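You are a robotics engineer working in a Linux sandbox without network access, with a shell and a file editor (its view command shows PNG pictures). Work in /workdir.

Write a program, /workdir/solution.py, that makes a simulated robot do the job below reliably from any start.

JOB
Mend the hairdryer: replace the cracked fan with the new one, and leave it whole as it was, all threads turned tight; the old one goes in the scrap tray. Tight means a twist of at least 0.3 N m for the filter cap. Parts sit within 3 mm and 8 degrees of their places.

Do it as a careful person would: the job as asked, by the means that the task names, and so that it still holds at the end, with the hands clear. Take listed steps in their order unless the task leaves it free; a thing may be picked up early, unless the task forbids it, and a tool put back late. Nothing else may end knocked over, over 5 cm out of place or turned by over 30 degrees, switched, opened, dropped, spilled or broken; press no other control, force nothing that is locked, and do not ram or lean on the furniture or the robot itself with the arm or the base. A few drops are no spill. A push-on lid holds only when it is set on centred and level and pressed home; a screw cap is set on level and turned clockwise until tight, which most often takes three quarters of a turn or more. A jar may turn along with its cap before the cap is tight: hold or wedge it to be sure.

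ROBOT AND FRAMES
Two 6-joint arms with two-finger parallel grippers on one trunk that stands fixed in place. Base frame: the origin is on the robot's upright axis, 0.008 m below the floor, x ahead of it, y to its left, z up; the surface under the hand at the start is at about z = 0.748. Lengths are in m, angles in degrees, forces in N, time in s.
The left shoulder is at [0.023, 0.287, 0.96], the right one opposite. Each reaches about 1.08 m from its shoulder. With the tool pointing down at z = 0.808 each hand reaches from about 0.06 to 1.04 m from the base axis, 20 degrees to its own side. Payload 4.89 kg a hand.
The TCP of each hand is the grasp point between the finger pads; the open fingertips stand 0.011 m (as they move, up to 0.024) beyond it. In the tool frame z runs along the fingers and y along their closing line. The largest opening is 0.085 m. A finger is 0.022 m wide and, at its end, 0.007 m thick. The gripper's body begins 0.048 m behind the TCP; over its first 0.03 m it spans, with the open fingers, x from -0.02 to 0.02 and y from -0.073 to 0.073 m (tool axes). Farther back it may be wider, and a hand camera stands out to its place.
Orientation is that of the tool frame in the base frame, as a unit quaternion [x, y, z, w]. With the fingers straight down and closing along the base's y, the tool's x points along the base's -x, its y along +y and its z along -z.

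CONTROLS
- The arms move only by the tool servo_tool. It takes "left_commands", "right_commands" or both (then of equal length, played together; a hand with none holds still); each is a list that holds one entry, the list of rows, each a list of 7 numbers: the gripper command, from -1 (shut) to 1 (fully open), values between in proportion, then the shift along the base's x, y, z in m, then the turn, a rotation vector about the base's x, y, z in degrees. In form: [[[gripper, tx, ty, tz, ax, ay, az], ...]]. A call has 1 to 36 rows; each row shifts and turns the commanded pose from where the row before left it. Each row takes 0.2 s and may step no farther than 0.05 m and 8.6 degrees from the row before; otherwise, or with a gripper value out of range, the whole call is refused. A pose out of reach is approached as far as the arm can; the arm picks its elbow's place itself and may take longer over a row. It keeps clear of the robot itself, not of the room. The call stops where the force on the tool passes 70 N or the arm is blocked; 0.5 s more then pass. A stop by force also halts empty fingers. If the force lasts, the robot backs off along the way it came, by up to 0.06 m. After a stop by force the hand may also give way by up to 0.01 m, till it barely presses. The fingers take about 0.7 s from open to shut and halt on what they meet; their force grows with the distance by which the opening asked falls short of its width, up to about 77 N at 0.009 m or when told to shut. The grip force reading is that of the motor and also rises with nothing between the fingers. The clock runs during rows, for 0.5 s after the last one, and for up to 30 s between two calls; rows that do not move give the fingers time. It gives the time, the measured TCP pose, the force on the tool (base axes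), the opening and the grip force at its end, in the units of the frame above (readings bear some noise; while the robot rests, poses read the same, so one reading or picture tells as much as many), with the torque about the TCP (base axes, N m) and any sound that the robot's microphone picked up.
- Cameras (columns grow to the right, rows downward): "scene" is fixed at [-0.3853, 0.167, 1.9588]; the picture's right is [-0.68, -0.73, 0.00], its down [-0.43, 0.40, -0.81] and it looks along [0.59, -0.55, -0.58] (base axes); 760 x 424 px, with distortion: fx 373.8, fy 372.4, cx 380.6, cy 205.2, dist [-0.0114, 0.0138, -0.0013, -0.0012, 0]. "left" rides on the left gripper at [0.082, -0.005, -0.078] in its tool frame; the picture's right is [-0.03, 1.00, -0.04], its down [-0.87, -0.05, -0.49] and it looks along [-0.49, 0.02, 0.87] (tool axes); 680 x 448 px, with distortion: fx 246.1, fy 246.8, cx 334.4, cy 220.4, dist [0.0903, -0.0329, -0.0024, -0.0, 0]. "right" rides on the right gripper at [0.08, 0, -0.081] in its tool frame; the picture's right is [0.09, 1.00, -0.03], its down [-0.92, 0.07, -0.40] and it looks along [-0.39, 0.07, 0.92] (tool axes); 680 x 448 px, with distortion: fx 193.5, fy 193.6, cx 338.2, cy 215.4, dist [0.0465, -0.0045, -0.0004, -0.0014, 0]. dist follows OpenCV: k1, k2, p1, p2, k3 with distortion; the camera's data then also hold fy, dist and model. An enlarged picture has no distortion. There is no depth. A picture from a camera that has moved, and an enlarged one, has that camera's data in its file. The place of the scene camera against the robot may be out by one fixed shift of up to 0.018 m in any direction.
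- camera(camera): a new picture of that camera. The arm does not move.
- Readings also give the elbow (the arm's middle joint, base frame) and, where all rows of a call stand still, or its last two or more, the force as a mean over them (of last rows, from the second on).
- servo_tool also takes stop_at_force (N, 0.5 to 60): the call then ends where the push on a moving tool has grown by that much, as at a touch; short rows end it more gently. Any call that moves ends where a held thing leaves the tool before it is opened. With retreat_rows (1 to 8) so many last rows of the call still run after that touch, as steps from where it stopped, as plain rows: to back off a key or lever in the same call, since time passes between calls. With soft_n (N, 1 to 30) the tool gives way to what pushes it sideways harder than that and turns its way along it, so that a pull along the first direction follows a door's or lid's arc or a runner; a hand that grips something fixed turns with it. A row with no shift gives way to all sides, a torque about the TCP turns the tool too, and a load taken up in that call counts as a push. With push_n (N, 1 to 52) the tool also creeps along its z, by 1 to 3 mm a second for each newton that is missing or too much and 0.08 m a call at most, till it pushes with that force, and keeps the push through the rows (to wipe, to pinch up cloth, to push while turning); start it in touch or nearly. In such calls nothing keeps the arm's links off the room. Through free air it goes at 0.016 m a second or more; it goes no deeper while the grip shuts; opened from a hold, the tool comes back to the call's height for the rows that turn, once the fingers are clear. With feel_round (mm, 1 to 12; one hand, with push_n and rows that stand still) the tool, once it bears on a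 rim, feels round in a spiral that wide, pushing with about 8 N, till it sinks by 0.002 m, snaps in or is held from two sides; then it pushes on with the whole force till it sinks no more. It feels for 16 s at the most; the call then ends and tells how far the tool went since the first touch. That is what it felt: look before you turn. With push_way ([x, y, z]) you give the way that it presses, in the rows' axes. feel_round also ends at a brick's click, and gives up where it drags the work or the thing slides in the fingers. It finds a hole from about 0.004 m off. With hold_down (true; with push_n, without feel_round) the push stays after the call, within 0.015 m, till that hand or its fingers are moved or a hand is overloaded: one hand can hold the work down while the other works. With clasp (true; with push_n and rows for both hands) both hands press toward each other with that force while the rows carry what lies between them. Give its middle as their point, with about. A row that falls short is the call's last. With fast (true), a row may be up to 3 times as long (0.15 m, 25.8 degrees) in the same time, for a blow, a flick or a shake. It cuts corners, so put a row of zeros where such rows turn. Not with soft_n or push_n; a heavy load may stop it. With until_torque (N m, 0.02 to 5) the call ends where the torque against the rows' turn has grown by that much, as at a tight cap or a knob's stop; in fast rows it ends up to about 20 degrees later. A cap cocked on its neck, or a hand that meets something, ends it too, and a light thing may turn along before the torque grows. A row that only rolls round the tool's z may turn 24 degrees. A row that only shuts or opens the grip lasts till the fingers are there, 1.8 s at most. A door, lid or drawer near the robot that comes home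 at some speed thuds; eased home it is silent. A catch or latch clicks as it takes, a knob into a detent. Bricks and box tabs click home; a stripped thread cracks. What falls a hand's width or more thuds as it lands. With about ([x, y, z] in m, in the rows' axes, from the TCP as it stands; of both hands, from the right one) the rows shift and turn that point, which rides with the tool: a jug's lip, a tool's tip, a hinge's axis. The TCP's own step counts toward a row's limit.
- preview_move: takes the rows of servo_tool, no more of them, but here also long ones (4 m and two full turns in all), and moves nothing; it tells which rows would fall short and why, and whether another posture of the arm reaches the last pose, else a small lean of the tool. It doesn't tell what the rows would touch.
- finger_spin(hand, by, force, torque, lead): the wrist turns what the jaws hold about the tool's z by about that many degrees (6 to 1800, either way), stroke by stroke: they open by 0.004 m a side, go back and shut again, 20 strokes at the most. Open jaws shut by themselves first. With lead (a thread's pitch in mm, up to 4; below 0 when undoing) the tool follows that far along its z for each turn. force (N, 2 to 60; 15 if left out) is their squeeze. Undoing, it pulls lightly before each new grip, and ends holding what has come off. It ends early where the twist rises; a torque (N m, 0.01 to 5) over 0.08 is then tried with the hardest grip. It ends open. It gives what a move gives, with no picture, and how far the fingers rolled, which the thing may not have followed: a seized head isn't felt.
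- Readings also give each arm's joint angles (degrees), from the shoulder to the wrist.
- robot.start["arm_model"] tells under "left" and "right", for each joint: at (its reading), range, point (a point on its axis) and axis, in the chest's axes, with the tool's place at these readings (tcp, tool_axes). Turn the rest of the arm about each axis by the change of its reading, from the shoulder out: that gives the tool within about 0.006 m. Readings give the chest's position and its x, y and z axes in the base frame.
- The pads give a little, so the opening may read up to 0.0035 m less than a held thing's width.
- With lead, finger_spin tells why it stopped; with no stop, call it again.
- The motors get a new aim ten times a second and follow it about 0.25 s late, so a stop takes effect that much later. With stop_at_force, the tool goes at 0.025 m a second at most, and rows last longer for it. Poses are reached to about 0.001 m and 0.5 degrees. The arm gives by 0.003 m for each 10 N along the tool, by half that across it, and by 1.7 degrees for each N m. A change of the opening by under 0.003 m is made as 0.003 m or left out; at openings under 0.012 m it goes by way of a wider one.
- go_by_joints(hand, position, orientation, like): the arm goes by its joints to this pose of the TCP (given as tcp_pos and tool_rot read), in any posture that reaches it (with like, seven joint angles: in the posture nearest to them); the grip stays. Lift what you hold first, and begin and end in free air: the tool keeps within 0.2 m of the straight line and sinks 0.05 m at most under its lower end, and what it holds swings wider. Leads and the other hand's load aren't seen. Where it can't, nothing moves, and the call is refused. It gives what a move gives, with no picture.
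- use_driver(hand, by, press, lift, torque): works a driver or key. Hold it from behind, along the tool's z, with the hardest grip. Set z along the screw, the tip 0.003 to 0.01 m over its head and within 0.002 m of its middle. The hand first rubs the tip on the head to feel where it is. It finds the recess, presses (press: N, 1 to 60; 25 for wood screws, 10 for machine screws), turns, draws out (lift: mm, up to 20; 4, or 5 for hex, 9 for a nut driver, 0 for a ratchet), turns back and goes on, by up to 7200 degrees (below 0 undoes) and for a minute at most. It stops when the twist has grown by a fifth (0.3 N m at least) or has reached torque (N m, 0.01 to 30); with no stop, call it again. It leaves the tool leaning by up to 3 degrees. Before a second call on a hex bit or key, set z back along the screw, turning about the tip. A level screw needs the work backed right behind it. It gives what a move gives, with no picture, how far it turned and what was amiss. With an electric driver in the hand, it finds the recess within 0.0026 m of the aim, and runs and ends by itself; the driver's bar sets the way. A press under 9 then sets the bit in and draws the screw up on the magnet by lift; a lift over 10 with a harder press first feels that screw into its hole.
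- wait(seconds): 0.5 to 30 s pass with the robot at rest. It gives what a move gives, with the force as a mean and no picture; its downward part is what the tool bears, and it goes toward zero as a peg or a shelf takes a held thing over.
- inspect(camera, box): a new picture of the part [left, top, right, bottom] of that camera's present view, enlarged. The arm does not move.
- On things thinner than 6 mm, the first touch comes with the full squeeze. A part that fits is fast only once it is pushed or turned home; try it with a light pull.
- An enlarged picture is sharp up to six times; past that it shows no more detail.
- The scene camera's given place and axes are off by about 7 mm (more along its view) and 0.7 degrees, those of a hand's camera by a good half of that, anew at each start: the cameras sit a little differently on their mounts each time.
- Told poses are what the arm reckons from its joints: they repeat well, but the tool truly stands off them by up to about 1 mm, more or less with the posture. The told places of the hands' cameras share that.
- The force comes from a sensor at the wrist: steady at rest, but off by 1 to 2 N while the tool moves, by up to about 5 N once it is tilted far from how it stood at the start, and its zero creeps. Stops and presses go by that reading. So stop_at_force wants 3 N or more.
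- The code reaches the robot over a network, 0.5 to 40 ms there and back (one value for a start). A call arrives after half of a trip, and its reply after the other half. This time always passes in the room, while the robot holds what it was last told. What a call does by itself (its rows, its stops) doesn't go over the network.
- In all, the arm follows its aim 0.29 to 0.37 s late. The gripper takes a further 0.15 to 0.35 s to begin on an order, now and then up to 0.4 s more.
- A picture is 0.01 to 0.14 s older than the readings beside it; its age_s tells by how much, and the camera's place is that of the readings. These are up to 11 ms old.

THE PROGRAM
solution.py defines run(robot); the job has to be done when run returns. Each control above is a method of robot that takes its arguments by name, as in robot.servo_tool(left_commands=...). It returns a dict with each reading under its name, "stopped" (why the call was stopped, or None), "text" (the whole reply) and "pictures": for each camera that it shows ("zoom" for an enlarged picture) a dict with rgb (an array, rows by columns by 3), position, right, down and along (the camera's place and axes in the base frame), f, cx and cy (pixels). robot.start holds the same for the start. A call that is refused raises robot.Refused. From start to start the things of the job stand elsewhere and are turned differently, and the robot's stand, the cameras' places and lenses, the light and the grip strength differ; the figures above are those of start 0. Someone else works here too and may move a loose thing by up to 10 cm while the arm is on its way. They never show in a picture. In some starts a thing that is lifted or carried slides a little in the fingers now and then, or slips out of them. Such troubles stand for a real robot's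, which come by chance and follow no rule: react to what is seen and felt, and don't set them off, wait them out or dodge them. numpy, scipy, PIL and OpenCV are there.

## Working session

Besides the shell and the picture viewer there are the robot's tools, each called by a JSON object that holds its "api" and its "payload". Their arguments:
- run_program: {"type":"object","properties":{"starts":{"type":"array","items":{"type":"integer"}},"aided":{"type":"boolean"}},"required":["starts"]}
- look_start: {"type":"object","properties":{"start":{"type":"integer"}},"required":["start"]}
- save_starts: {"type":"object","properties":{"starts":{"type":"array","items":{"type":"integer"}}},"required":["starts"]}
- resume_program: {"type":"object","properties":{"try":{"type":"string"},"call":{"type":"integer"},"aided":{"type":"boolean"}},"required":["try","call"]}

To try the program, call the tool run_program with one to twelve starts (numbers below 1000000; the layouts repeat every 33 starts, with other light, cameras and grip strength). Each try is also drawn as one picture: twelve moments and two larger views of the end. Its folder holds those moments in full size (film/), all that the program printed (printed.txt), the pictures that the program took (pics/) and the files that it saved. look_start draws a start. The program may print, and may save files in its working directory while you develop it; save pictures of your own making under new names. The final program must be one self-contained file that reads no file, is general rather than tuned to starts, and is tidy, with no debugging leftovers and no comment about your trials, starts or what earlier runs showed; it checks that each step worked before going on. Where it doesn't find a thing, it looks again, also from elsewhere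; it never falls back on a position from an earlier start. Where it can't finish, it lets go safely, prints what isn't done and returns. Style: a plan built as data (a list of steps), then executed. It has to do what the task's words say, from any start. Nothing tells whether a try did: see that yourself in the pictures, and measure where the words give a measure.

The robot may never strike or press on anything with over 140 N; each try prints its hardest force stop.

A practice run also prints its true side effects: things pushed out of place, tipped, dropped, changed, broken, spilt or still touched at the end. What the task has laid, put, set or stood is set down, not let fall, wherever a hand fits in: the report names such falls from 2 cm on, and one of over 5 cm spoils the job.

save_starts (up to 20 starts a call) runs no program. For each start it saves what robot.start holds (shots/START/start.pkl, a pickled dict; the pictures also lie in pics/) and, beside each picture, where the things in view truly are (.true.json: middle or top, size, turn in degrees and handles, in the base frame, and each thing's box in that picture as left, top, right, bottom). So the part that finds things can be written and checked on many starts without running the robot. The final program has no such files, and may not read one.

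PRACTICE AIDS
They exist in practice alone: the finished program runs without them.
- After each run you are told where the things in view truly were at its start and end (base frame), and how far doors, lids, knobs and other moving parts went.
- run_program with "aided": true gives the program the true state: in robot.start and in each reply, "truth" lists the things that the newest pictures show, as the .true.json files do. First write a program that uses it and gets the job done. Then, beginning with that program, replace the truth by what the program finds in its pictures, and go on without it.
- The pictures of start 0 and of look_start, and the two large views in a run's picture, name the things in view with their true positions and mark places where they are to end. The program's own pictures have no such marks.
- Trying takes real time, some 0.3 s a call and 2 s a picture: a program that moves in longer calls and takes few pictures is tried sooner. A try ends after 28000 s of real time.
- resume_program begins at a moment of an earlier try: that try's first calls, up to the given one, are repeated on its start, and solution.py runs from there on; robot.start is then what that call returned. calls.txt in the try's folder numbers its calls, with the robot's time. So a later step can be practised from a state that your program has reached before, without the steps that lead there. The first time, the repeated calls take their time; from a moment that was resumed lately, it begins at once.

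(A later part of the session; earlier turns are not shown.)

```bash
cd /workdir && cat src/c_bench.py src/d_plan.py
```

```text
# --------------------------------------------------------------------------- the table and what stands on it

def grown(mask, radius):
    return cv2.dilate(mask.astype(np.uint8), disc(radius)) > 0


def opened(mask, radius):
    return cv2.morphologyEx(mask.astype(np.uint8), cv2.MORPH_OPEN, disc(radius)) > 0


def hull(cells, grid):
    outline = cv2.convexHull(cells[:, ::-1].astype(np.int32))
    return cv2.fillConvexPoly(np.zeros(grid.shape, np.uint8), outline, 1) > 0


def large_patches(mask, grid, within=True):
    """The connected patches of a mask that have a palm's area or more within another mask."""
    labels, count = ndimage.label(mask)
    return (np.bincount(labels[mask & within], minlength=count + 1) * grid.cell ** 2 > 0.003)[labels]


def bare_table(views, grid, table_z, dryer):
    """Where each picture shows bare table top, where each is valid, and how far the table reaches."""
    tops, valid = zip(*(view.top_view(grid, table_z) for view in views))
    valid = np.array(valid)
    logs = np.array([cv2.GaussianBlur(np.log(top + 8.0), (0, 0), 1.1) for top in tops])
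    slope = np.sqrt(np.mean(np.sum(np.square(np.gradient(logs, axis=(1, 2))), axis=0), axis=-1))
    around = valid & (apart(grid.points(0.0), dryer) < 0.2)
    plain = np.array([s < max(0.008, 3.2 * np.percentile(s[a], 20)) if a.sum() > 500 else s < 0.008
                      for s, a in zip(slope, around)]) & valid
    same_camera = np.array([[a.arm is b.arm for b in views] for a in views])
    change = np.array([log - np.median(logs[same][(plain & around)[same]], axis=0)
                       for log, same in zip(logs, same_camera)])
    light = change.mean(axis=-1)
    plain &= (np.abs(light + 0.05) < 0.4) & (np.abs(change - light[..., None]).max(axis=-1) < 0.06)
    plain = np.array([opened(mask, 2) for mask in plain])
    surely = large_patches(opened(plain.sum(axis=0) >= np.maximum(0.5 * valid.sum(axis=0), 3), 4), grid)
    extent = hull(np.argwhere(surely), grid)
    bare = [grown(large_patches(mask & grown(extent, 6), grid, surely), 1) for mask in plain]
    return np.array(bare), valid, extent


def carve_heights(views, grid, table_z, dryer):
    """The height of whatever stands on each cell of the table, and where the table is bare.

    Space that a camera looks through onto bare table is empty; what is left stands on the table.
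    """
    bare, valid, extent = bare_table(views, grid, table_z, dryer)
    table = bare.sum(axis=0) >= 2
    hidden = valid & ~bare & ~grown(~table, 2)
    cells = np.argwhere(extent)
    standing = ~grown(~hull(np.vstack([cells, cells + [grid.shape[0], 0]]), grid), 4) & ~table
    heights = np.zeros(grid.shape)
    for height in np.arange(0.01, TALLEST_THING + 0.001, 0.01):
        heights[opened(standing, 1)] = height
        empty, solid = np.zeros(grid.shape), np.zeros(grid.shape)
        for view, sees, hides in zip(views, bare, hidden):
            spread = (view.origin[2] - table_z) / (view.origin[2] - table_z - height)
            row, column = grid.index(view.origin) * (1 - spread)
            onto_table = np.array([[spread, 0.0, column], [0.0, spread, row]])
            for votes, mask in ((empty, sees), (solid, hides)):
                votes += cv2.warpAffine(mask.astype(np.uint8), onto_table, grid.shape[::-1],
                                        flags=cv2.INTER_NEAREST | cv2.WARP_INVERSE_MAP)
        standing &= empty <= solid / 4
    return heights, table


@dataclass
class Block:
    """An upright box with rounded corners (or a cylinder) that stands on the table; hollow: its wall alone."""
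    top: np.ndarray
    radius: float = 0.0
    half_size: tuple = (0.0, 0.0)
    yaw: float = 0.0
    hollow: bool = False

    def outside(self, points):
        """How far points lie outside the outline as seen from above; negative inside."""
        local = np.abs((points - self.top) @ heading(np.array([self.yaw, self.yaw + 90.0])).T) - self.half_size
        return np.linalg.norm(np.maximum(local, 0.0), axis=-1) + np.minimum(local.max(axis=-1), 0.0) - self.radius

    def distance(self, points):
        beside, above = self.outside(points), np.maximum(points[..., 2] - self.top[2], 0.0)
        return np.hypot(beside if self.hollow else np.maximum(beside, 0.0), above)


def round_tops(views, grid, table_z):
    """Tall round things, found by their lids: these show where clear or table-grey walls do not."""
    heights, radii = np.arange(0.13, TALLEST_THING, 0.006), np.arange(0.02, 0.064, 0.0025)
    best, best_radius, blocks = [], [], []
    for height in heights:
        field, seen = 0.0, 1.5
        for view in views:
            rgb, valid = view.top_view(grid, table_z + height)
            field, seen = field + slopes(brightness(rgb)) ** 2 * valid, seen + valid
        rings = np.array([ring_mean((field / seen).astype(np.complex64), r / grid.cell, 2).real for r in radii])
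        best.append(rings.max(axis=0))
        best_radius.append(radii[rings.argmax(axis=0)])
    best, best_radius = np.dstack(best), np.dstack(best_radius)
    nearby = ndimage.maximum_filter(best, (5, 5, 1))
    for row, column, level in peaks(best * (best > 0.3), 12, 21):
        top = grid.place((row, column), table_z + heights[nearby[row, column] > 0.68 * best[row, column, level]].max())
        radius = best_radius[row, column, level]
        lid, knob = Block(top, radius + 0.004), Block(top + 0.7 * radius * UP, 0.4 * radius)
        blocks += [lid, knob] if radius > 0.04 else [lid]
    return blocks


def find_tray(views, grid, table_z):
    """The red patch of a tray's size, or None."""
    red, seen = 0.0, 0.0
    for view in views:
        rgb, valid = view.top_view(grid, table_z + 0.7 * TRAY_RIM)
        red, seen = red + ((redness(rgb) > 0.28) & valid), seen + valid
    labels, count = ndimage.label(opened(ndimage.binary_fill_holes(red > 0.45 * seen), 0.004 / grid.cell))
    for label in range(1, count + 1):
        cells = np.argwhere(labels == label).astype(np.float32)
        middle, size, yaw = cv2.minAreaRect(cells)
        if 0.075 < min(size) * grid.cell and max(size) * grid.cell < 0.15 and len(cells) > 0.6 * size[0] * size[1]:
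            return Block(grid.place(middle, table_z + TRAY_RIM), 0.0, np.array(size) * grid.cell / 2 - 0.003, yaw, True)
    return None


class Bench:
    """What is known of the table, the dryer in its stand, the tray, the parts and the other things around them."""

    def __init__(self, views, top, table_z):
        self.top, self.table_z = top, table_z
        self.scale = (top[2] - table_z) / DRYER_HEIGHT
        self.heading = handle_heading(views, top, self.scale)[0]
        self.feet = {part: self.seat(part) for part in (CAP, GUARD, OLD_FAN)}
        self.fallen = {}        # the axes of parts that do not stand upright
        self.grid = Grid(top, np.array([0.32, 0.5]), 0.0025)
        self.plate = self.dryer_block(0.0395, 0.167, half_size=(0.0845, 0.045))
        body, neck, shaft = (self.dryer_block(0.0, *size) for size in ((0.056, 0.031), (0.041, 0.025), (0.029, 0.003)))
        handle = self.dryer_block(0.0725, HANDLE_DEPTH - 0.002, half_size=(0.0725, 0.016))
        fork = self.dryer_block(0.092, HANDLE_DEPTH - 0.004, half_size=(0.009, 0.025))
        self.dryer = [body, neck, shaft, handle, fork]
        self.heights, self.bare = carve_heights(views, self.grid, table_z, top)
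        for block in round_tops(views, Grid(top, np.array([0.22, 0.32]), 0.0025), table_z):
            if apart(block.top, top) > 0.07:
                over_lid = self.cells_of(block, 0.03) & (self.heights > block.top[2] - table_z)
                self.heights[over_lid | self.cells_of(block)] = block.top[2] - table_z
        beyond = (self.grid.points(0.0) - top) @ heading(self.heading) - SEEN_FROM_ABOVE
        self.heights = np.maximum(self.heights, np.clip(3 * beyond, 0.0, TALLEST_THING))
        self.bare &= self.heights == 0
        self.extent = hull(np.argwhere(self.bare), self.grid)
        self.distances = self.tray = None
        self.account_for(self.cells_of(self.plate, 0.028))
        self.find_tray(views)

    def find_tray(self, views):
        tray = find_tray(views, self.grid, self.table_z)
        if tray is None:
            raise Failed("the scrap tray is not to be seen")
        self.tray = tray
        self.account_for(self.cells_of(tray, 0.035))

    def dryer_block(self, along, depth, radius=0.0, half_size=(0.0, 0.0)):
        top = self.top + self.scale * (along * heading(self.heading) - depth * UP)
        return Block(top, self.scale * radius, self.scale * np.array(half_size), self.heading)

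    def middle(self, part):
        return self.feet[part] + self.scale * part.height / 2 * self.fallen.get(part, UP)

    def part_block(self, part):
        tilt = tilt_of(self.fallen.get(part, UP))
        radius = np.hypot(part.radius, part.height / 2 * np.sin(np.radians(tilt)))
        return Block(self.middle(part) + self.scale * part.rest_height(tilt) * UP, self.scale * radius)

    def note(self, part, foot, axis=UP):
        self.forget(part)
        self.feet[part] = foot
        if tilt_of(axis) >= UPRIGHT:
            self.fallen[part] = axis

    def forget(self, part):
        self.feet.pop(part, None)
        self.fallen.pop(part, None)

    def cells_of(self, block, margin=0.0):
        return block.outside(self.grid.points(0.0)) < margin

    def seat(self, part):
        return self.top - self.scale * part.seat * UP

    def tray_places(self):
        """Places on the tray's floor, and how well each is liked: the nearer its middle, the better."""
        places = Grid(self.tray.top, 0.016, 0.008).points(self.table_z + TRAY_FLOOR).reshape(-1, 3)
        return places, -0.2 * apart(places, self.tray.top)

    def likely_spots(self, part, before, after):
        """Where pictures show the like of the part, or something new, away from the known parts; best first."""
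        grid = Grid(self.top, np.array([0.32, 0.5]), 0.0016)
        points = grid.points(self.table_z)
        open_ground = self.over_table(points) & ~self.taken(points, 0.012)
        change = changes(before, after, grid, self.table_z + part.height / 2) * open_ground
        likeness = part_match(after, grid, part, self.scale, self.table_z) * (self.tray.outside(points) > 0)
        score = 2.0 * ndimage.gaussian_filter(change, 0.5 * part.radius / grid.cell) + likeness
        score -= 0.6 * np.maximum(apart(points, self.top) - 0.2, 0.0)
        return [grid.place(index, self.table_z) for index in peaks(score * open_ground, 5, 31)]

    def taken(self, points, margin=0.0):
        """Which points the dryer's body or a part with a known place stands over."""
        blocks = [self.dryer[0]] + [self.part_block(part) for part in self.feet]
        return np.min([block.outside(points) for block in blocks], axis=0) < margin

    def footing(self, foot):
        """A foot that was seen at about this height, put on the table, the tray's floor or the stand's plate."""
        levels = np.array([self.table_z, self.table_z + TRAY_FLOOR, self.plate.top[2]])
        return at_height(foot, levels[np.abs(levels - foot[2]).argmin()])

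    def over_table(self, points):
        return ndimage.map_coordinates(self.extent, np.moveaxis(self.grid.index(points), -1, 0), order=0)

    def at_dryer(self, points):
        return bool(np.all(apart(points, self.top) < 0.025))

    def on_dryer(self, part):
        return part in self.feet and self.at_dryer(self.middle(part))

    def account_for(self, cells):
        """Strike cells from the map of unknown things, as what stands there (and shades the table) is known."""
        self.heights[cells] = 0.0
        coarse = ndimage.maximum_filter(self.heights, 2)[::2, ::2]
        levels = np.arange(0.0, TALLEST_THING + 0.1, 2 * self.grid.cell)
        free = (levels > coarse[..., None]) | (coarse[..., None] == 0)
        self.distances = ndimage.distance_transform_edt(free, sampling=2 * self.grid.cell)

    def clearance(self, balls, touching=False, handled=None):
        """For each set of balls, the narrowest gap to all but the handled part.

        With touching, the fingers may come up to the dryer.
        """
        centres, radii = balls[..., :3], balls[..., 3]
        above = centres[..., 2] - self.table_z
        index = np.dstack([self.grid.index(centres), above / self.grid.cell]) / 2
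        others = [ndimage.map_coordinates(self.distances, np.moveaxis(index, -1, 0), order=1, mode="nearest"),
                  self.tray.distance(centres), self.plate.distance(centres)]
        dryer = [block.distance(centres) for block in self.dryer]
        for part in self.feet.keys() - {handled}:
            (dryer if self.on_dryer(part) else others).append(self.part_block(part).distance(centres))
        near, far = ([above] + dryer, others) if touching else ([above], others + dryer)
        gaps = np.minimum(np.min(far, axis=0), np.where(radii < 0.02, np.inf, np.min(near, axis=0)))
        return np.min(gaps - radii, axis=-1)


# --------------------------------------------------------------------------- poses and routes

@dataclass
class Pose:
    """A pose that brings some point of a hand to aim; the score is mostly the room that it leaves."""
    arm: Arm
    aim: np.ndarray
    position: np.ndarray
    yaw: float
    pitch: float
    score: float


def best_of(poses, purpose):
    best = max(filter(None, poses), key=lambda pose: pose.score, default=None)
    if best is None:
        raise Failed(f"no hand has room to {purpose}")
    return best


def together(pose, *others):
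    """The first pose, scored as the weakest of several that are all needed; None if one is missing."""
    poses = (pose, *others)
    return replace(pose, score=min(p.score for p in poses) + 0.1 * sum(p.score for p in poses)) if all(poses) else None


def as_balls(points):
    return np.dstack([points, np.zeros(points.shape[:2])])


def hand_gaps(balls, other_balls):
    """For each set of balls, how much room it leaves to the other hand."""
    between = np.min(cdist(balls[..., :3].reshape(-1, 3), other_balls[:, :3]) - other_balls[:, 3], axis=1)
    return np.min(between.reshape(balls.shape[:2]) - balls[..., 3], axis=1) - 0.01


class Planner:
    """Chooses poses and routes that keep the hands off everything on the bench and off each other."""

    def __init__(self, arms, bench):
        self.arms, self.bench = arms, bench

    def room(self, arm, positions, yaw, pitch, opening, other_balls=None, **around):
        """The narrowest gap in each pose; minus infinity where it is out of reach."""
        in_reach, balls = arm.posture(positions, yaw, pitch, opening)
        gaps = np.where(in_reach, self.bench.clearance(balls, **around), -np.inf)
        return gaps if other_balls is None else np.minimum(gaps, hand_gaps(balls, other_balls))

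    def pose(self, arm, pitch, aims, point, opening, liking=0.0, turned=0.0, headroom=0.06, yaw_range=(0.0, 180.0),
             swing=(), watched=False, **around):
        """The best pose that brings a point of the hand (tool frame) to one of the aims, or None.

        yaw_range is a yaw and how far to stray from it; swing lists more pitches that must have room there.
        With watched, a free line from the camera to the aim counts as well.
        """
        aims = np.atleast_2d(aims)
        turns = np.arange(-160.0, 161.0, 4.0 if len(aims) == 1 else 16.0)
        which, turn = (a.ravel() for a in np.meshgrid(np.arange(len(aims)), turns))
        yaws = arm.bearing(aims[which]) + turn
        gaps = np.where(np.abs(wrapped(yaws - yaw_range[0])) <= yaw_range[1], np.inf, -np.inf)
        for each in (*swing, pitch):
            positions = aims[which] - tool_axes(yaws, each) @ point
            gaps = np.minimum(gaps, self.room(arm, positions, yaws, each, opening, **around))
            gaps[~arm.posture(positions + headroom * UP, yaws, each, opening)[0]] = -np.inf
        score = (np.minimum(gaps, AMPLE_ROOM) + 0.05 * np.minimum(gaps, 2 * AMPLE_ROOM) + np.minimum(gaps - 0.005, 0.0)
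                 - 0.0002 * abs(pitch) - 0.00002 * np.abs(turn - turned) + np.broadcast_to(liking, len(aims))[which])
        if watched:
            eyes = positions + tool_axes(yaws, pitch) @ CAMERA
            lines = np.linspace(aims[which] + 0.03 * unit(eyes - aims[which]), eyes, 20, axis=1)
            score += np.minimum(self.bench.clearance(as_balls(lines), self.bench.at_dryer(aims)), 0.02)
        best = np.where(gaps > LEAST_ROOM, score, -np.inf).argmax()
        pose = Pose(arm, aims[which[best]], positions[best], yaws[best], pitch, score[best])
        return pose if gaps[best] > LEAST_ROOM else None

    def viewpoint(self, arms, aim, distance, aside=0.0, **wishes):
        """A pose that points a hand at aim from a distance, or aside of it so that the camera is more over it."""
        return best_of((self.pose(arm, pitch, aim, np.array([aside, 0.0, distance + more]), FULL_OPENING,
                                  -0.1 * more, headroom=0.02, watched=True, **wishes)
                        for arm in arms for pitch in range(0, 51, 10) for more in (0.0, 0.05, 0.1)), "look")

    def stroke(self, arm, aim, point, opening):
        """The poses at both ends of the upright hand's best turning stroke, the lower yaw first."""
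        turns = np.arange(-144.0, 145.0, TURN_STEP)
        yaws, positions = arm.bearing(aim) + turns, np.tile(aim + point, (len(turns), 1))
        gaps = np.minimum(self.room(arm, positions, yaws, 0.0, opening, touching=True), AMPLE_ROOM)
        gaps[(gaps <= 0) | ~arm.posture(positions + 0.04 * UP, yaws, 0.0, opening)[0]] = -np.inf
        score, *ends = max((gaps[first:first + rows + 1].min() + 0.001 * rows - 0.1 * apart(arm.shoulder, aim)
                            - 0.00001 * abs(turns[first] + turns[first + rows]), first, first + rows)
                           for rows in (6, 10, 15) for first in range(len(turns) - rows))
        return [Pose(arm, aim, positions[end], yaws[end], 0.0, score) for end in ends]

    def parking_places(self, part):
        """Places on bare table, and how well each is liked: roomy, away from other parts, handy for both hands."""
        bench = self.bench
        free = bench.bare & ~bench.cells_of(bench.tray, 0.01) & ~bench.cells_of(bench.plate, 0.01)
        spare = ndimage.distance_transform_edt(free)[::6, ::6] * bench.grid.cell - bench.scale * part.radius
        places = bench.grid.points(bench.table_z)[::6, ::6]
        from_parts = np.min([apart(places, bench.middle(other)) for other in bench.feet.keys() - {part}]
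                            + [np.full(spare.shape, 0.11)], axis=0)
        far = np.max([apart(places, arm.shoulder) for arm in self.arms], axis=0)
        liking = (0.4 * np.minimum(spare, 0.03) + 0.4 * from_parts - 0.04 * apart(places, bench.top)
                  - 0.12 * np.maximum(far - 0.86, 0.0))
        usable = (spare > 0.004) & (from_parts > 0.065) & (apart(places, bench.top) < 0.32)
        if not usable.any():
            raise Failed(f"the table has no free place for the {part.name}")
        return places[usable], liking[usable] - liking[usable].max()

    def route(self, arm, position, yaw, pitch):
        """Corners (x, y, z, yaw, pitch) of a way up, across and down, no higher and no longer than need be."""
        start, end = np.r_[arm.position, arm.yaw, arm.pitch], np.r_[position, yaw, pitch]
        levels = np.arange(min(start[2], end[2]), self.bench.table_z + 0.45, 0.015)
        detours = [np.zeros(5)] + [np.r_[size * heading(angle), 0, 0] for size in (0.07, 0.15, 0.25)
                                   for angle in np.arange(0.0, 360.0, 60.0)]
        best_gap, best = 0.002, None
        for z, detour in sorted(itertools.product(levels, detours), key=lambda way: way[0] + np.linalg.norm(way[1])):
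            corners = [start, *(arm.raised(corner, z) for corner in (start, (start + end) / 2 + detour, end)), end]
            gap = self.route_gap(arm, corners)
            if gap > best_gap + 0.002:
                best_gap, best = gap, corners[1:]
            if gap >= AMPLE_ROOM:
                break
        if best is None:
            raise Failed(f"the {arm.name} hand has no free way")
        return best

    def route_gap(self, arm, corners):
        """The narrowest gap along a route. Straight up from a pose, nothing but the other hand can be in the way."""
        path = np.vstack([np.linspace(a, b, count) for a, b, count in zip(corners, corners[1:], (8, 30, 30, 8))])
        in_reach, balls = arm.posture(path[:, :3], path[:, 3], path[:, 4], arm.opening)
        if not in_reach[8:-8].all():
            return -np.inf
        gaps = hand_gaps(balls, next(other.balls for other in self.arms if other is not arm)) + 0.008
        on_bench = self.bench.clearance(balls)
        if arm.holds:
            rims = path[:, None, :3] + np.einsum("nij,mj->nmi", tool_axes(path[:, 3], path[:, 4]), arm.holds.rims)
            on_bench = np.min([on_bench, self.bench.clearance(as_balls(rims)),
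                               rims[..., 2].min(axis=1) - self.bench.table_z,
                               np.where(self.bench.over_table(path), np.inf, AMPLE_ROOM / 2)], axis=0)
        gaps[8:-8] = np.minimum(gaps, on_bench)[8:-8]
        from_ends = cdist(path[:, :3], path[[0, -1], :3]).min(axis=1)
        return np.min(gaps * np.interp(from_ends, [0.01, 0.05], [2.5, 1.0]))

    def travel(self, pose, above=0.0):
        arm, position = pose.arm, pose.position + above * UP
        if apart(position, arm.position) > 0.01 or abs(pose.yaw - arm.yaw) + abs(pose.pitch - arm.pitch) > 15:
            up, *across, down = self.route(arm, position, pose.yaw, pose.pitch)
            for leg in ([up], across, [down]):
                arm.follow(leg)
        arm.settle(position, pose.yaw, pose.pitch)
```

```bash
cd /workdir && sed -n 1,330p src/e_job.py
```

```text
# --------------------------------------------------------------------------- the job

@dataclass
class Hold:
    """How a part sits in a hand; points and directions are in the tool frame."""
    part: Part
    foot: np.ndarray
    pitch: float            # of the tool, at which the part hangs upright
    width: float
    height: float

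    @property
    def axis(self):
        return UP @ tool_axes(0.0, self.pitch)

    @property
    def middle(self):
        return self.foot + self.height / 2 * self.axis

    @property
    def rims(self):
        lower = self.foot + self.width / 2 * heading(np.arange(0.0, 360.0, 45.0)) @ tool_axes(0.0, self.pitch)
        return np.vstack([lower, lower + self.height * self.axis])


class Job:
    """The steps of the repair and the handling that they share."""

    def __init__(self, robot):
        readings = dict(robot.start)
        self.troubles = (Failed, robot.Refused)
        self.arms = [Arm(robot, name, readings) for name in ("left", "right")]
        ahead = np.array([0.8, np.mean([arm.position[1] for arm in self.arms]), 0.0])
        self.middles = itertools.cycle(ahead + [[0.0, 0.0, 0.0], [-0.06, 0.09, 0.0], [-0.06, -0.09, 0.0]])
        self.views, self.middle, self.bench, self.planner = [], None, None, None
        self.near_arm = None    # the one on the dryer's side; it feels all heights, so that they compare well

    # ---- looking

    def overview(self):
        """Pictures from high above, all around the middle of the bench, with both hands."""
        views = []
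        for arm in self.arms:
            arm.grip(FULL_OPENING)
            arm.follow([arm.rest])
        for arm in self.arms:
            for ahead, aside in ((-0.14, 0.26), (0.0, 0.26), (0.14, 0.26), (0.14, 0.08), (0.0, 0.06), (-0.14, 0.08)):
                position = at_height(self.middle, SURVEY_HEIGHT) + [ahead, arm.side * aside, 0.0]
                while not arm.posture(position, 0.0, 0.0, FULL_OPENING)[0][0]:
                    position -= 0.005 * heading(arm.bearing(position))
                arm.follow([np.r_[position, 0.0, 0.0]])
                views.append(arm.look())
            arm.follow([arm.rest])
        return views

    def survey(self):
        """Find the dryer and the tray, and map what stands around them."""
        self.middle = next(self.middles)
        self.views += self.overview()
        top = find_dryer(self.views, self.middle)
        if top is None:
            raise Failed("the hairdryer is not to be seen")
        self.near_arm = min(self.arms, key=lambda arm: apart(arm.shoulder, top))
        self.map_bench(top, top[2] - USUAL_SCALE * DRYER_HEIGHT)

    def map_bench(self, top, table_z):
        self.bench = Bench(self.views, top, table_z)
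        self.planner = Planner(self.arms, self.bench)

    def measure(self):
        """Feel the heights of cap and table, and set both cameras right by the cap."""
        top = at_height(self.bench.top, self.feel_height(self.bench.top))
        table_z = self.feel_height(*self.planner.parking_places(CAP))
        scale = (top[2] - table_z) / DRYER_HEIGHT
        if not 0.88 < scale < 1.15:
            raise Failed("the heights that were felt do not fit the hairdryer")
        for arm in sorted(self.arms, key=lambda arm: arm is not self.near_arm):
            views = []
            for turned, distance in ((-120, 0.05), (-40, 0.13), (40, 0.05), (120, 0.13)):
                self.go_and_look([arm], top, distance, turned=turned)
                views.append(arm.look(top, 0.042))
            top = calibrate_camera(arm, views, top, scale, arm is not self.near_arm)
        self.map_bench(top, table_z)

    def touch(self, aims, liking=0.0):
        """Set the shut fingertips on one of the aims."""
        arm = self.near_arm
        pose = best_of([self.planner.pose(arm, 0, aims, SHUT_TIP, 0.0, liking, headroom=0.03, touching=True)], "feel")
        self.go(pose, above=0.035)
        arm.grip(0.0)
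        if not arm.touch_down(0.052):
            raise Failed("the fingertips met nothing")
        return arm

    def feel_height(self, aims, liking=0.0):
        arm = self.touch(aims, liking)
        height = arm.point(SHUT_TIP)[2]
        arm.shift(0.02 * UP)
        return height

    def go_and_look(self, arms, aim, distance, **wishes):
        """Take one of the hands to where its camera sees aim past the fingers."""
        pose = self.planner.viewpoint(arms, aim, distance, **wishes)
        self.go(pose)
        pose.arm.grip(FULL_OPENING)
        return pose.arm

    def locate(self, arm, part, near, within):
        """Where the hand's camera sees the part's foot, upright around near, or None."""
        scale = self.bench.scale
        view = arm.look(near + scale * part.height / 2 * UP, within + 0.8 * part.height + 0.5 * part.radius)
        fits = [recognise(view, part, scale, foot) for foot in likely_feet(view, part, scale, near, within, 3)]
        for fit in sorted(fits, key=lambda fit: -fit.match):
            if within <= 0.03:
                return fit.foot if fit.match > 0.55 else None
            if fit.match > 0.3 and not self.bench.taken(fit.foot):
                foot = self.locate(arm, part, fit.foot, 0.015)
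                if foot is not None:
                    return foot
        return None

    def examine(self, part, ground, likely_axis=0 * UP):
        """Look at a spot from three sides; whether the part is there, in whatever position."""
        bench, views = self.bench, []
        for yaw in (0.0, 120.0, -120.0):
            with suppress(Failed):
                arm = self.go_and_look(self.arms, ground + 0.015 * UP, 0.12, aside=-0.055, yaw_range=(yaw, 45.0))
                views.append(arm.look(ground + 0.015 * UP, 0.07))
        shape = BARE_GUARD if part is GUARD else part
        fit = views and fit_fallen(views, shape, bench.scale, ground, likely_axis)
        if not fit or fit.match < 0.42:
            return False
        foot = fit.foot if bench.at_dryer(fit.foot) else bench.footing(fit.foot)
        if part is GUARD and any(recognise(view, GUARD, bench.scale, at_height(foot, ground[2])).match > 0.6
                                 for view in views):
            bench.note(GUARD, at_height(foot, ground[2]))
        else:
            bench.note(shape, foot if tilt_of(fit.axis) < UPRIGHT else fit.foot, fit.axis)
        return True

    def find(self, part):
        """Find a part that has not been handled yet."""
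        spots = self.bench.likely_spots(part, self.views, self.views)
        self.search(part, *spots[:1])
        self.bench.account_for(self.bench.cells_of(self.bench.part_block(part), 0.02))

    def search(self, part, near=None):
        """Look for a part upright around near, then in any position wherever the bench has changed."""
        bench = self.bench
        bench.forget(part)
        foot = None if near is None else self.locate(self.go_and_look(self.arms, near, 0.25), part, near, 0.12)
        if foot is not None:
            bench.note(part, foot)
            return
        self.stand_clear()
        views = self.overview()
        spots = bench.likely_spots(part, self.views[-len(views):], views) + [bench.seat(part)]
        if not any(self.examine(part, spot) for spot in spots):
            raise Failed(f"the {part.name} is not to be found")

    def sight_axis(self, part):
        """The dryer has some play in its stand: see by its topmost part where its axis is now."""
        bench = self.bench
        for turned in (0, 90, -90):
            arm = self.go_and_look([self.near_arm], bench.seat(part), part.height + 0.05, aside=0.02, turned=turned)
            foot = self.locate(arm, part, bench.seat(part), 0.01)
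            if foot is not None:
                bench.top = at_height(foot, bench.top[2])
                return
        raise Failed(f"the {part.name} is not to be seen on the hairdryer")

    def sight_tray(self):
        """See that the tray is where it was, or else where it is now."""
        bench = self.bench
        view = self.go_and_look(self.arms, bench.tray.top, 0.2, aside=0.06).look()
        tray = find_tray([view], bench.grid, bench.table_z)
        if tray is None or apart(tray.top, bench.tray.top) > 0.012:
            self.stand_clear()
            bench.find_tray(self.overview())

    def see_in_hand(self, arm):
        """Whether the part has slid or tipped between the fingers; if so, note how it sits now."""
        hold, scale = arm.holds, self.bench.scale
        if hold.part is FILTER or abs(hold.pitch - arm.pitch) > 45.0:
            return False
        part, foot = hold.part, arm.point(hold.foot)
        view = arm.look(arm.point(hold.middle), 0.012 + 0.6 * part.height + 0.6 * part.radius)
        fits = [fit_part(view, part, scale, guess, free_height=True, hinge=arm.axes[:, 1])
                for sunk in (0.0, 0.005) for guess in likely_feet(view, part, scale, foot - sunk * UP, 0.01)]
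        fit = max(fits, key=lambda fit: fit.match, default=None)
        unmoved = fit_part(view, part, scale, foot, axis=arm.axes @ hold.axis)
        slide = abs((unmoved.foot - foot) @ heading(arm.yaw))
        if fit is None or fit.match < 0.55 or (unmoved.match > fit.match - 0.15 and slide < 0.001):
            return False
        hold.foot = (fit.foot - arm.position) @ arm.axes * [1.0, 0.0, 1.0]
        pitch = arm.pitch + np.degrees(np.arcsin(fit.axis @ heading(arm.yaw)))
        if abs(pitch - hold.pitch) > 2.0:
            hold.pitch = pitch
        return True

    # ---- handling

    def go(self, pose, above=0.0):
        """Take one hand to a pose, with the other out of its way."""
        for arm in self.arms:
            if arm is not pose.arm:
                self.retire(arm)
        self.planner.travel(pose, above)

    def retire(self, arm):
        self.planner.travel(Pose(arm, None, arm.rest[:3], 0.0, 0.0, 0.0))

    def width(self, part):
        return 2 * self.bench.scale * part.radius

    def grasp_point(self, part, pitch):
        """Where the part's foot is in the tool frame when it is properly held."""
        lean = np.sin(np.radians(pitch))
        drop = part.tips_at + 0.011 * (1 - lean) * lean
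        return np.array([0.011 * lean, 0.0, tip_length(self.width(part))]) - drop * UP @ tool_axes(0.0, pitch)

    def grasp(self, arm, pitch, part, feet, liking=0.0, **around):
        """The best pose in which the hand holds the part upright with its foot at one of these places."""
        return self.planner.pose(arm, pitch, feet, self.grasp_point(part, pitch), self.width(part) + JAW_PLAY, liking,
                                 touching=self.bench.at_dryer(feet), handled=part, **around)

    def clear_height(self, part):
        """By how much open fingers must rise to be well over the part."""
        return self.bench.scale * part.height - part.tips_at + 0.02

    def pick(self, part, goals, liking):
        """Take an upright part, best in a way that also brings it to one of the goals."""
        bench, poses = self.bench, []
        foot = bench.feet[part]
        for arm, pitch in itertools.product(self.arms, range(PITCHES[-1] + 1)):
            take = self.grasp(arm, pitch, part, foot)
            if take:
                poses.append(replace(take, score=take.score - 0.015))
                if pitch in (PITCHES[:2] if bench.at_dryer(goals) else PITCHES):
                    poses.append(together(take, self.grasp(arm, pitch, part, goals, liking)))
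        pose = best_of(poses, f"take the {part.name}")
        self.go_over(pose, part)
        seen = self.locate(pose.arm, part, foot, 0.025)
        if seen is None:
            self.search(part, foot)
        elif apart(seen, foot) > 0.004:
            bench.note(part, seen)
        else:
            self.close_on(replace(pose, position=pose.position + seen - foot), part, seen)

    def pick_fallen(self, part):
        """Take a part that is not upright across its middle, best at a pitch that leaves room to right it."""
        bench, poses = self.bench, []
        axis, middle = bench.fallen[part], bench.middle(part)
        point = (tip_length(self.width(part)) - np.clip(part.height / 2 - 0.009, 0.0, 0.012)) * UP
        toward = np.degrees(np.arctan2(axis[1], axis[0]))
        stray = min(90.0, 8.0 / max(np.linalg.norm(axis[:2]), 0.01))
        for arm, way, pitch in itertools.product(self.arms, (1, -1), (*QUARTER_TURN, -25, 0, 10, 20, 30)):
            upright = pitch + way * tilt_of(axis)
            quarters_left = np.ceil((abs(upright - np.clip(upright, *QUARTER_TURN)) - 6.0) / 90.0)
            poses.append(self.planner.pose(arm, pitch, middle, point, self.width(part) + JAW_PLAY, -0.028 * quarters_left,
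                                           yaw_range=(toward + 90.0 * (1 - way), stray),
                                           touching=apart(middle, bench.top) < 0.07, handled=part))
        pose = best_of(poses, f"take the fallen {part.name}")
        self.go_over(pose, part)
        self.close_on(pose, part, bench.feet[part], axis)

    def go_over(self, pose, part):
        pose.arm.grip(self.width(part) + JAW_PLAY)
        self.go(pose, self.clear_height(part))

    def close_on(self, pose, part, foot, axis=UP):
        """From above the part, go down around it and grip it."""
        arm = pose.arm
        arm.grip(self.width(part) + JAW_PLAY)
        arm.settle(at_height(pose.position, arm.position[2]), pose.yaw, pose.pitch)
        if arm.touch_down(arm.position[2] - pose.position[2], force=6.0):
            raise Failed(f"the fingers met something beside the {part.name}")
        arm.settle(pose.position, pose.yaw, pose.pitch)
        arm.grip(self.width(part) - part.squeeze)
        if abs(arm.opening - self.width(part)) > 0.0035:
            arm.grip(self.width(part) + JAW_PLAY)
            raise Failed(f"the fingers did not get hold of the {part.name}")
        lean = np.degrees(np.arctan2(axis @ heading(pose.yaw), axis[2]))
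        arm.holds = Hold(part, (foot - arm.position) @ arm.axes * [1.0, 0.0, 1.0], pose.pitch + lean, arm.opening,
                         self.bench.scale * part.height)

    def is_fast(self, arm):
        """Whether the held part resists a light pull."""
        start = arm.position
        for _ in range(2):
            arm.shift(0.0035 * UP, step=0.001)
            arm.stay(3)
            fast = arm.force[2] - arm.free_force[2] < -2.0
            if fast:
                break
        arm.shift((start - arm.position) * UP, step=0.001)
        return fast

    def take(self, part, goals, liking):
        """The hand that holds the part, once it has been found and picked up."""
        bench = self.bench
        for _ in range(8):
            for arm in self.arms:
                if arm.holds and arm.holds.part is part:
                    if bench.on_dryer(part) and self.is_fast(arm):
                        raise Failed(f"the {part.name} is fast on the hairdryer")
                    bench.forget(part)
                    return arm
            if part in bench.fallen:
                self.pick_fallen(part)
            elif part in bench.feet:
                self.pick(part, goals, liking)
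            elif part is GUARD and BARE_GUARD in bench.feet:
                self.reunite()
            else:
                self.search(part)
        raise Failed(f"the {part.name} is not where it was seen")

    def placing(self, arm, goals, liking=0.0):
        """The best pose that sets the held part on one of the goals, upright or as near to it as can be; or None."""
        hold, at_dryer = arm.holds, self.bench.at_dryer(goals)
        for lean, swing in ((0, ()), (90, QUARTER_TURN[:1]), (-90, QUARTER_TURN[1:]), (180, ())):
            exact = wrapped(hold.pitch - lean)
            pitch = np.clip(exact, *QUARTER_TURN)
            if abs(exact - pitch) > 7.0 or (at_dryer and abs(hold.pitch) > 13.0):
                continue
            rest = self.bench.scale * hold.part.rest_height(lean) * UP
```

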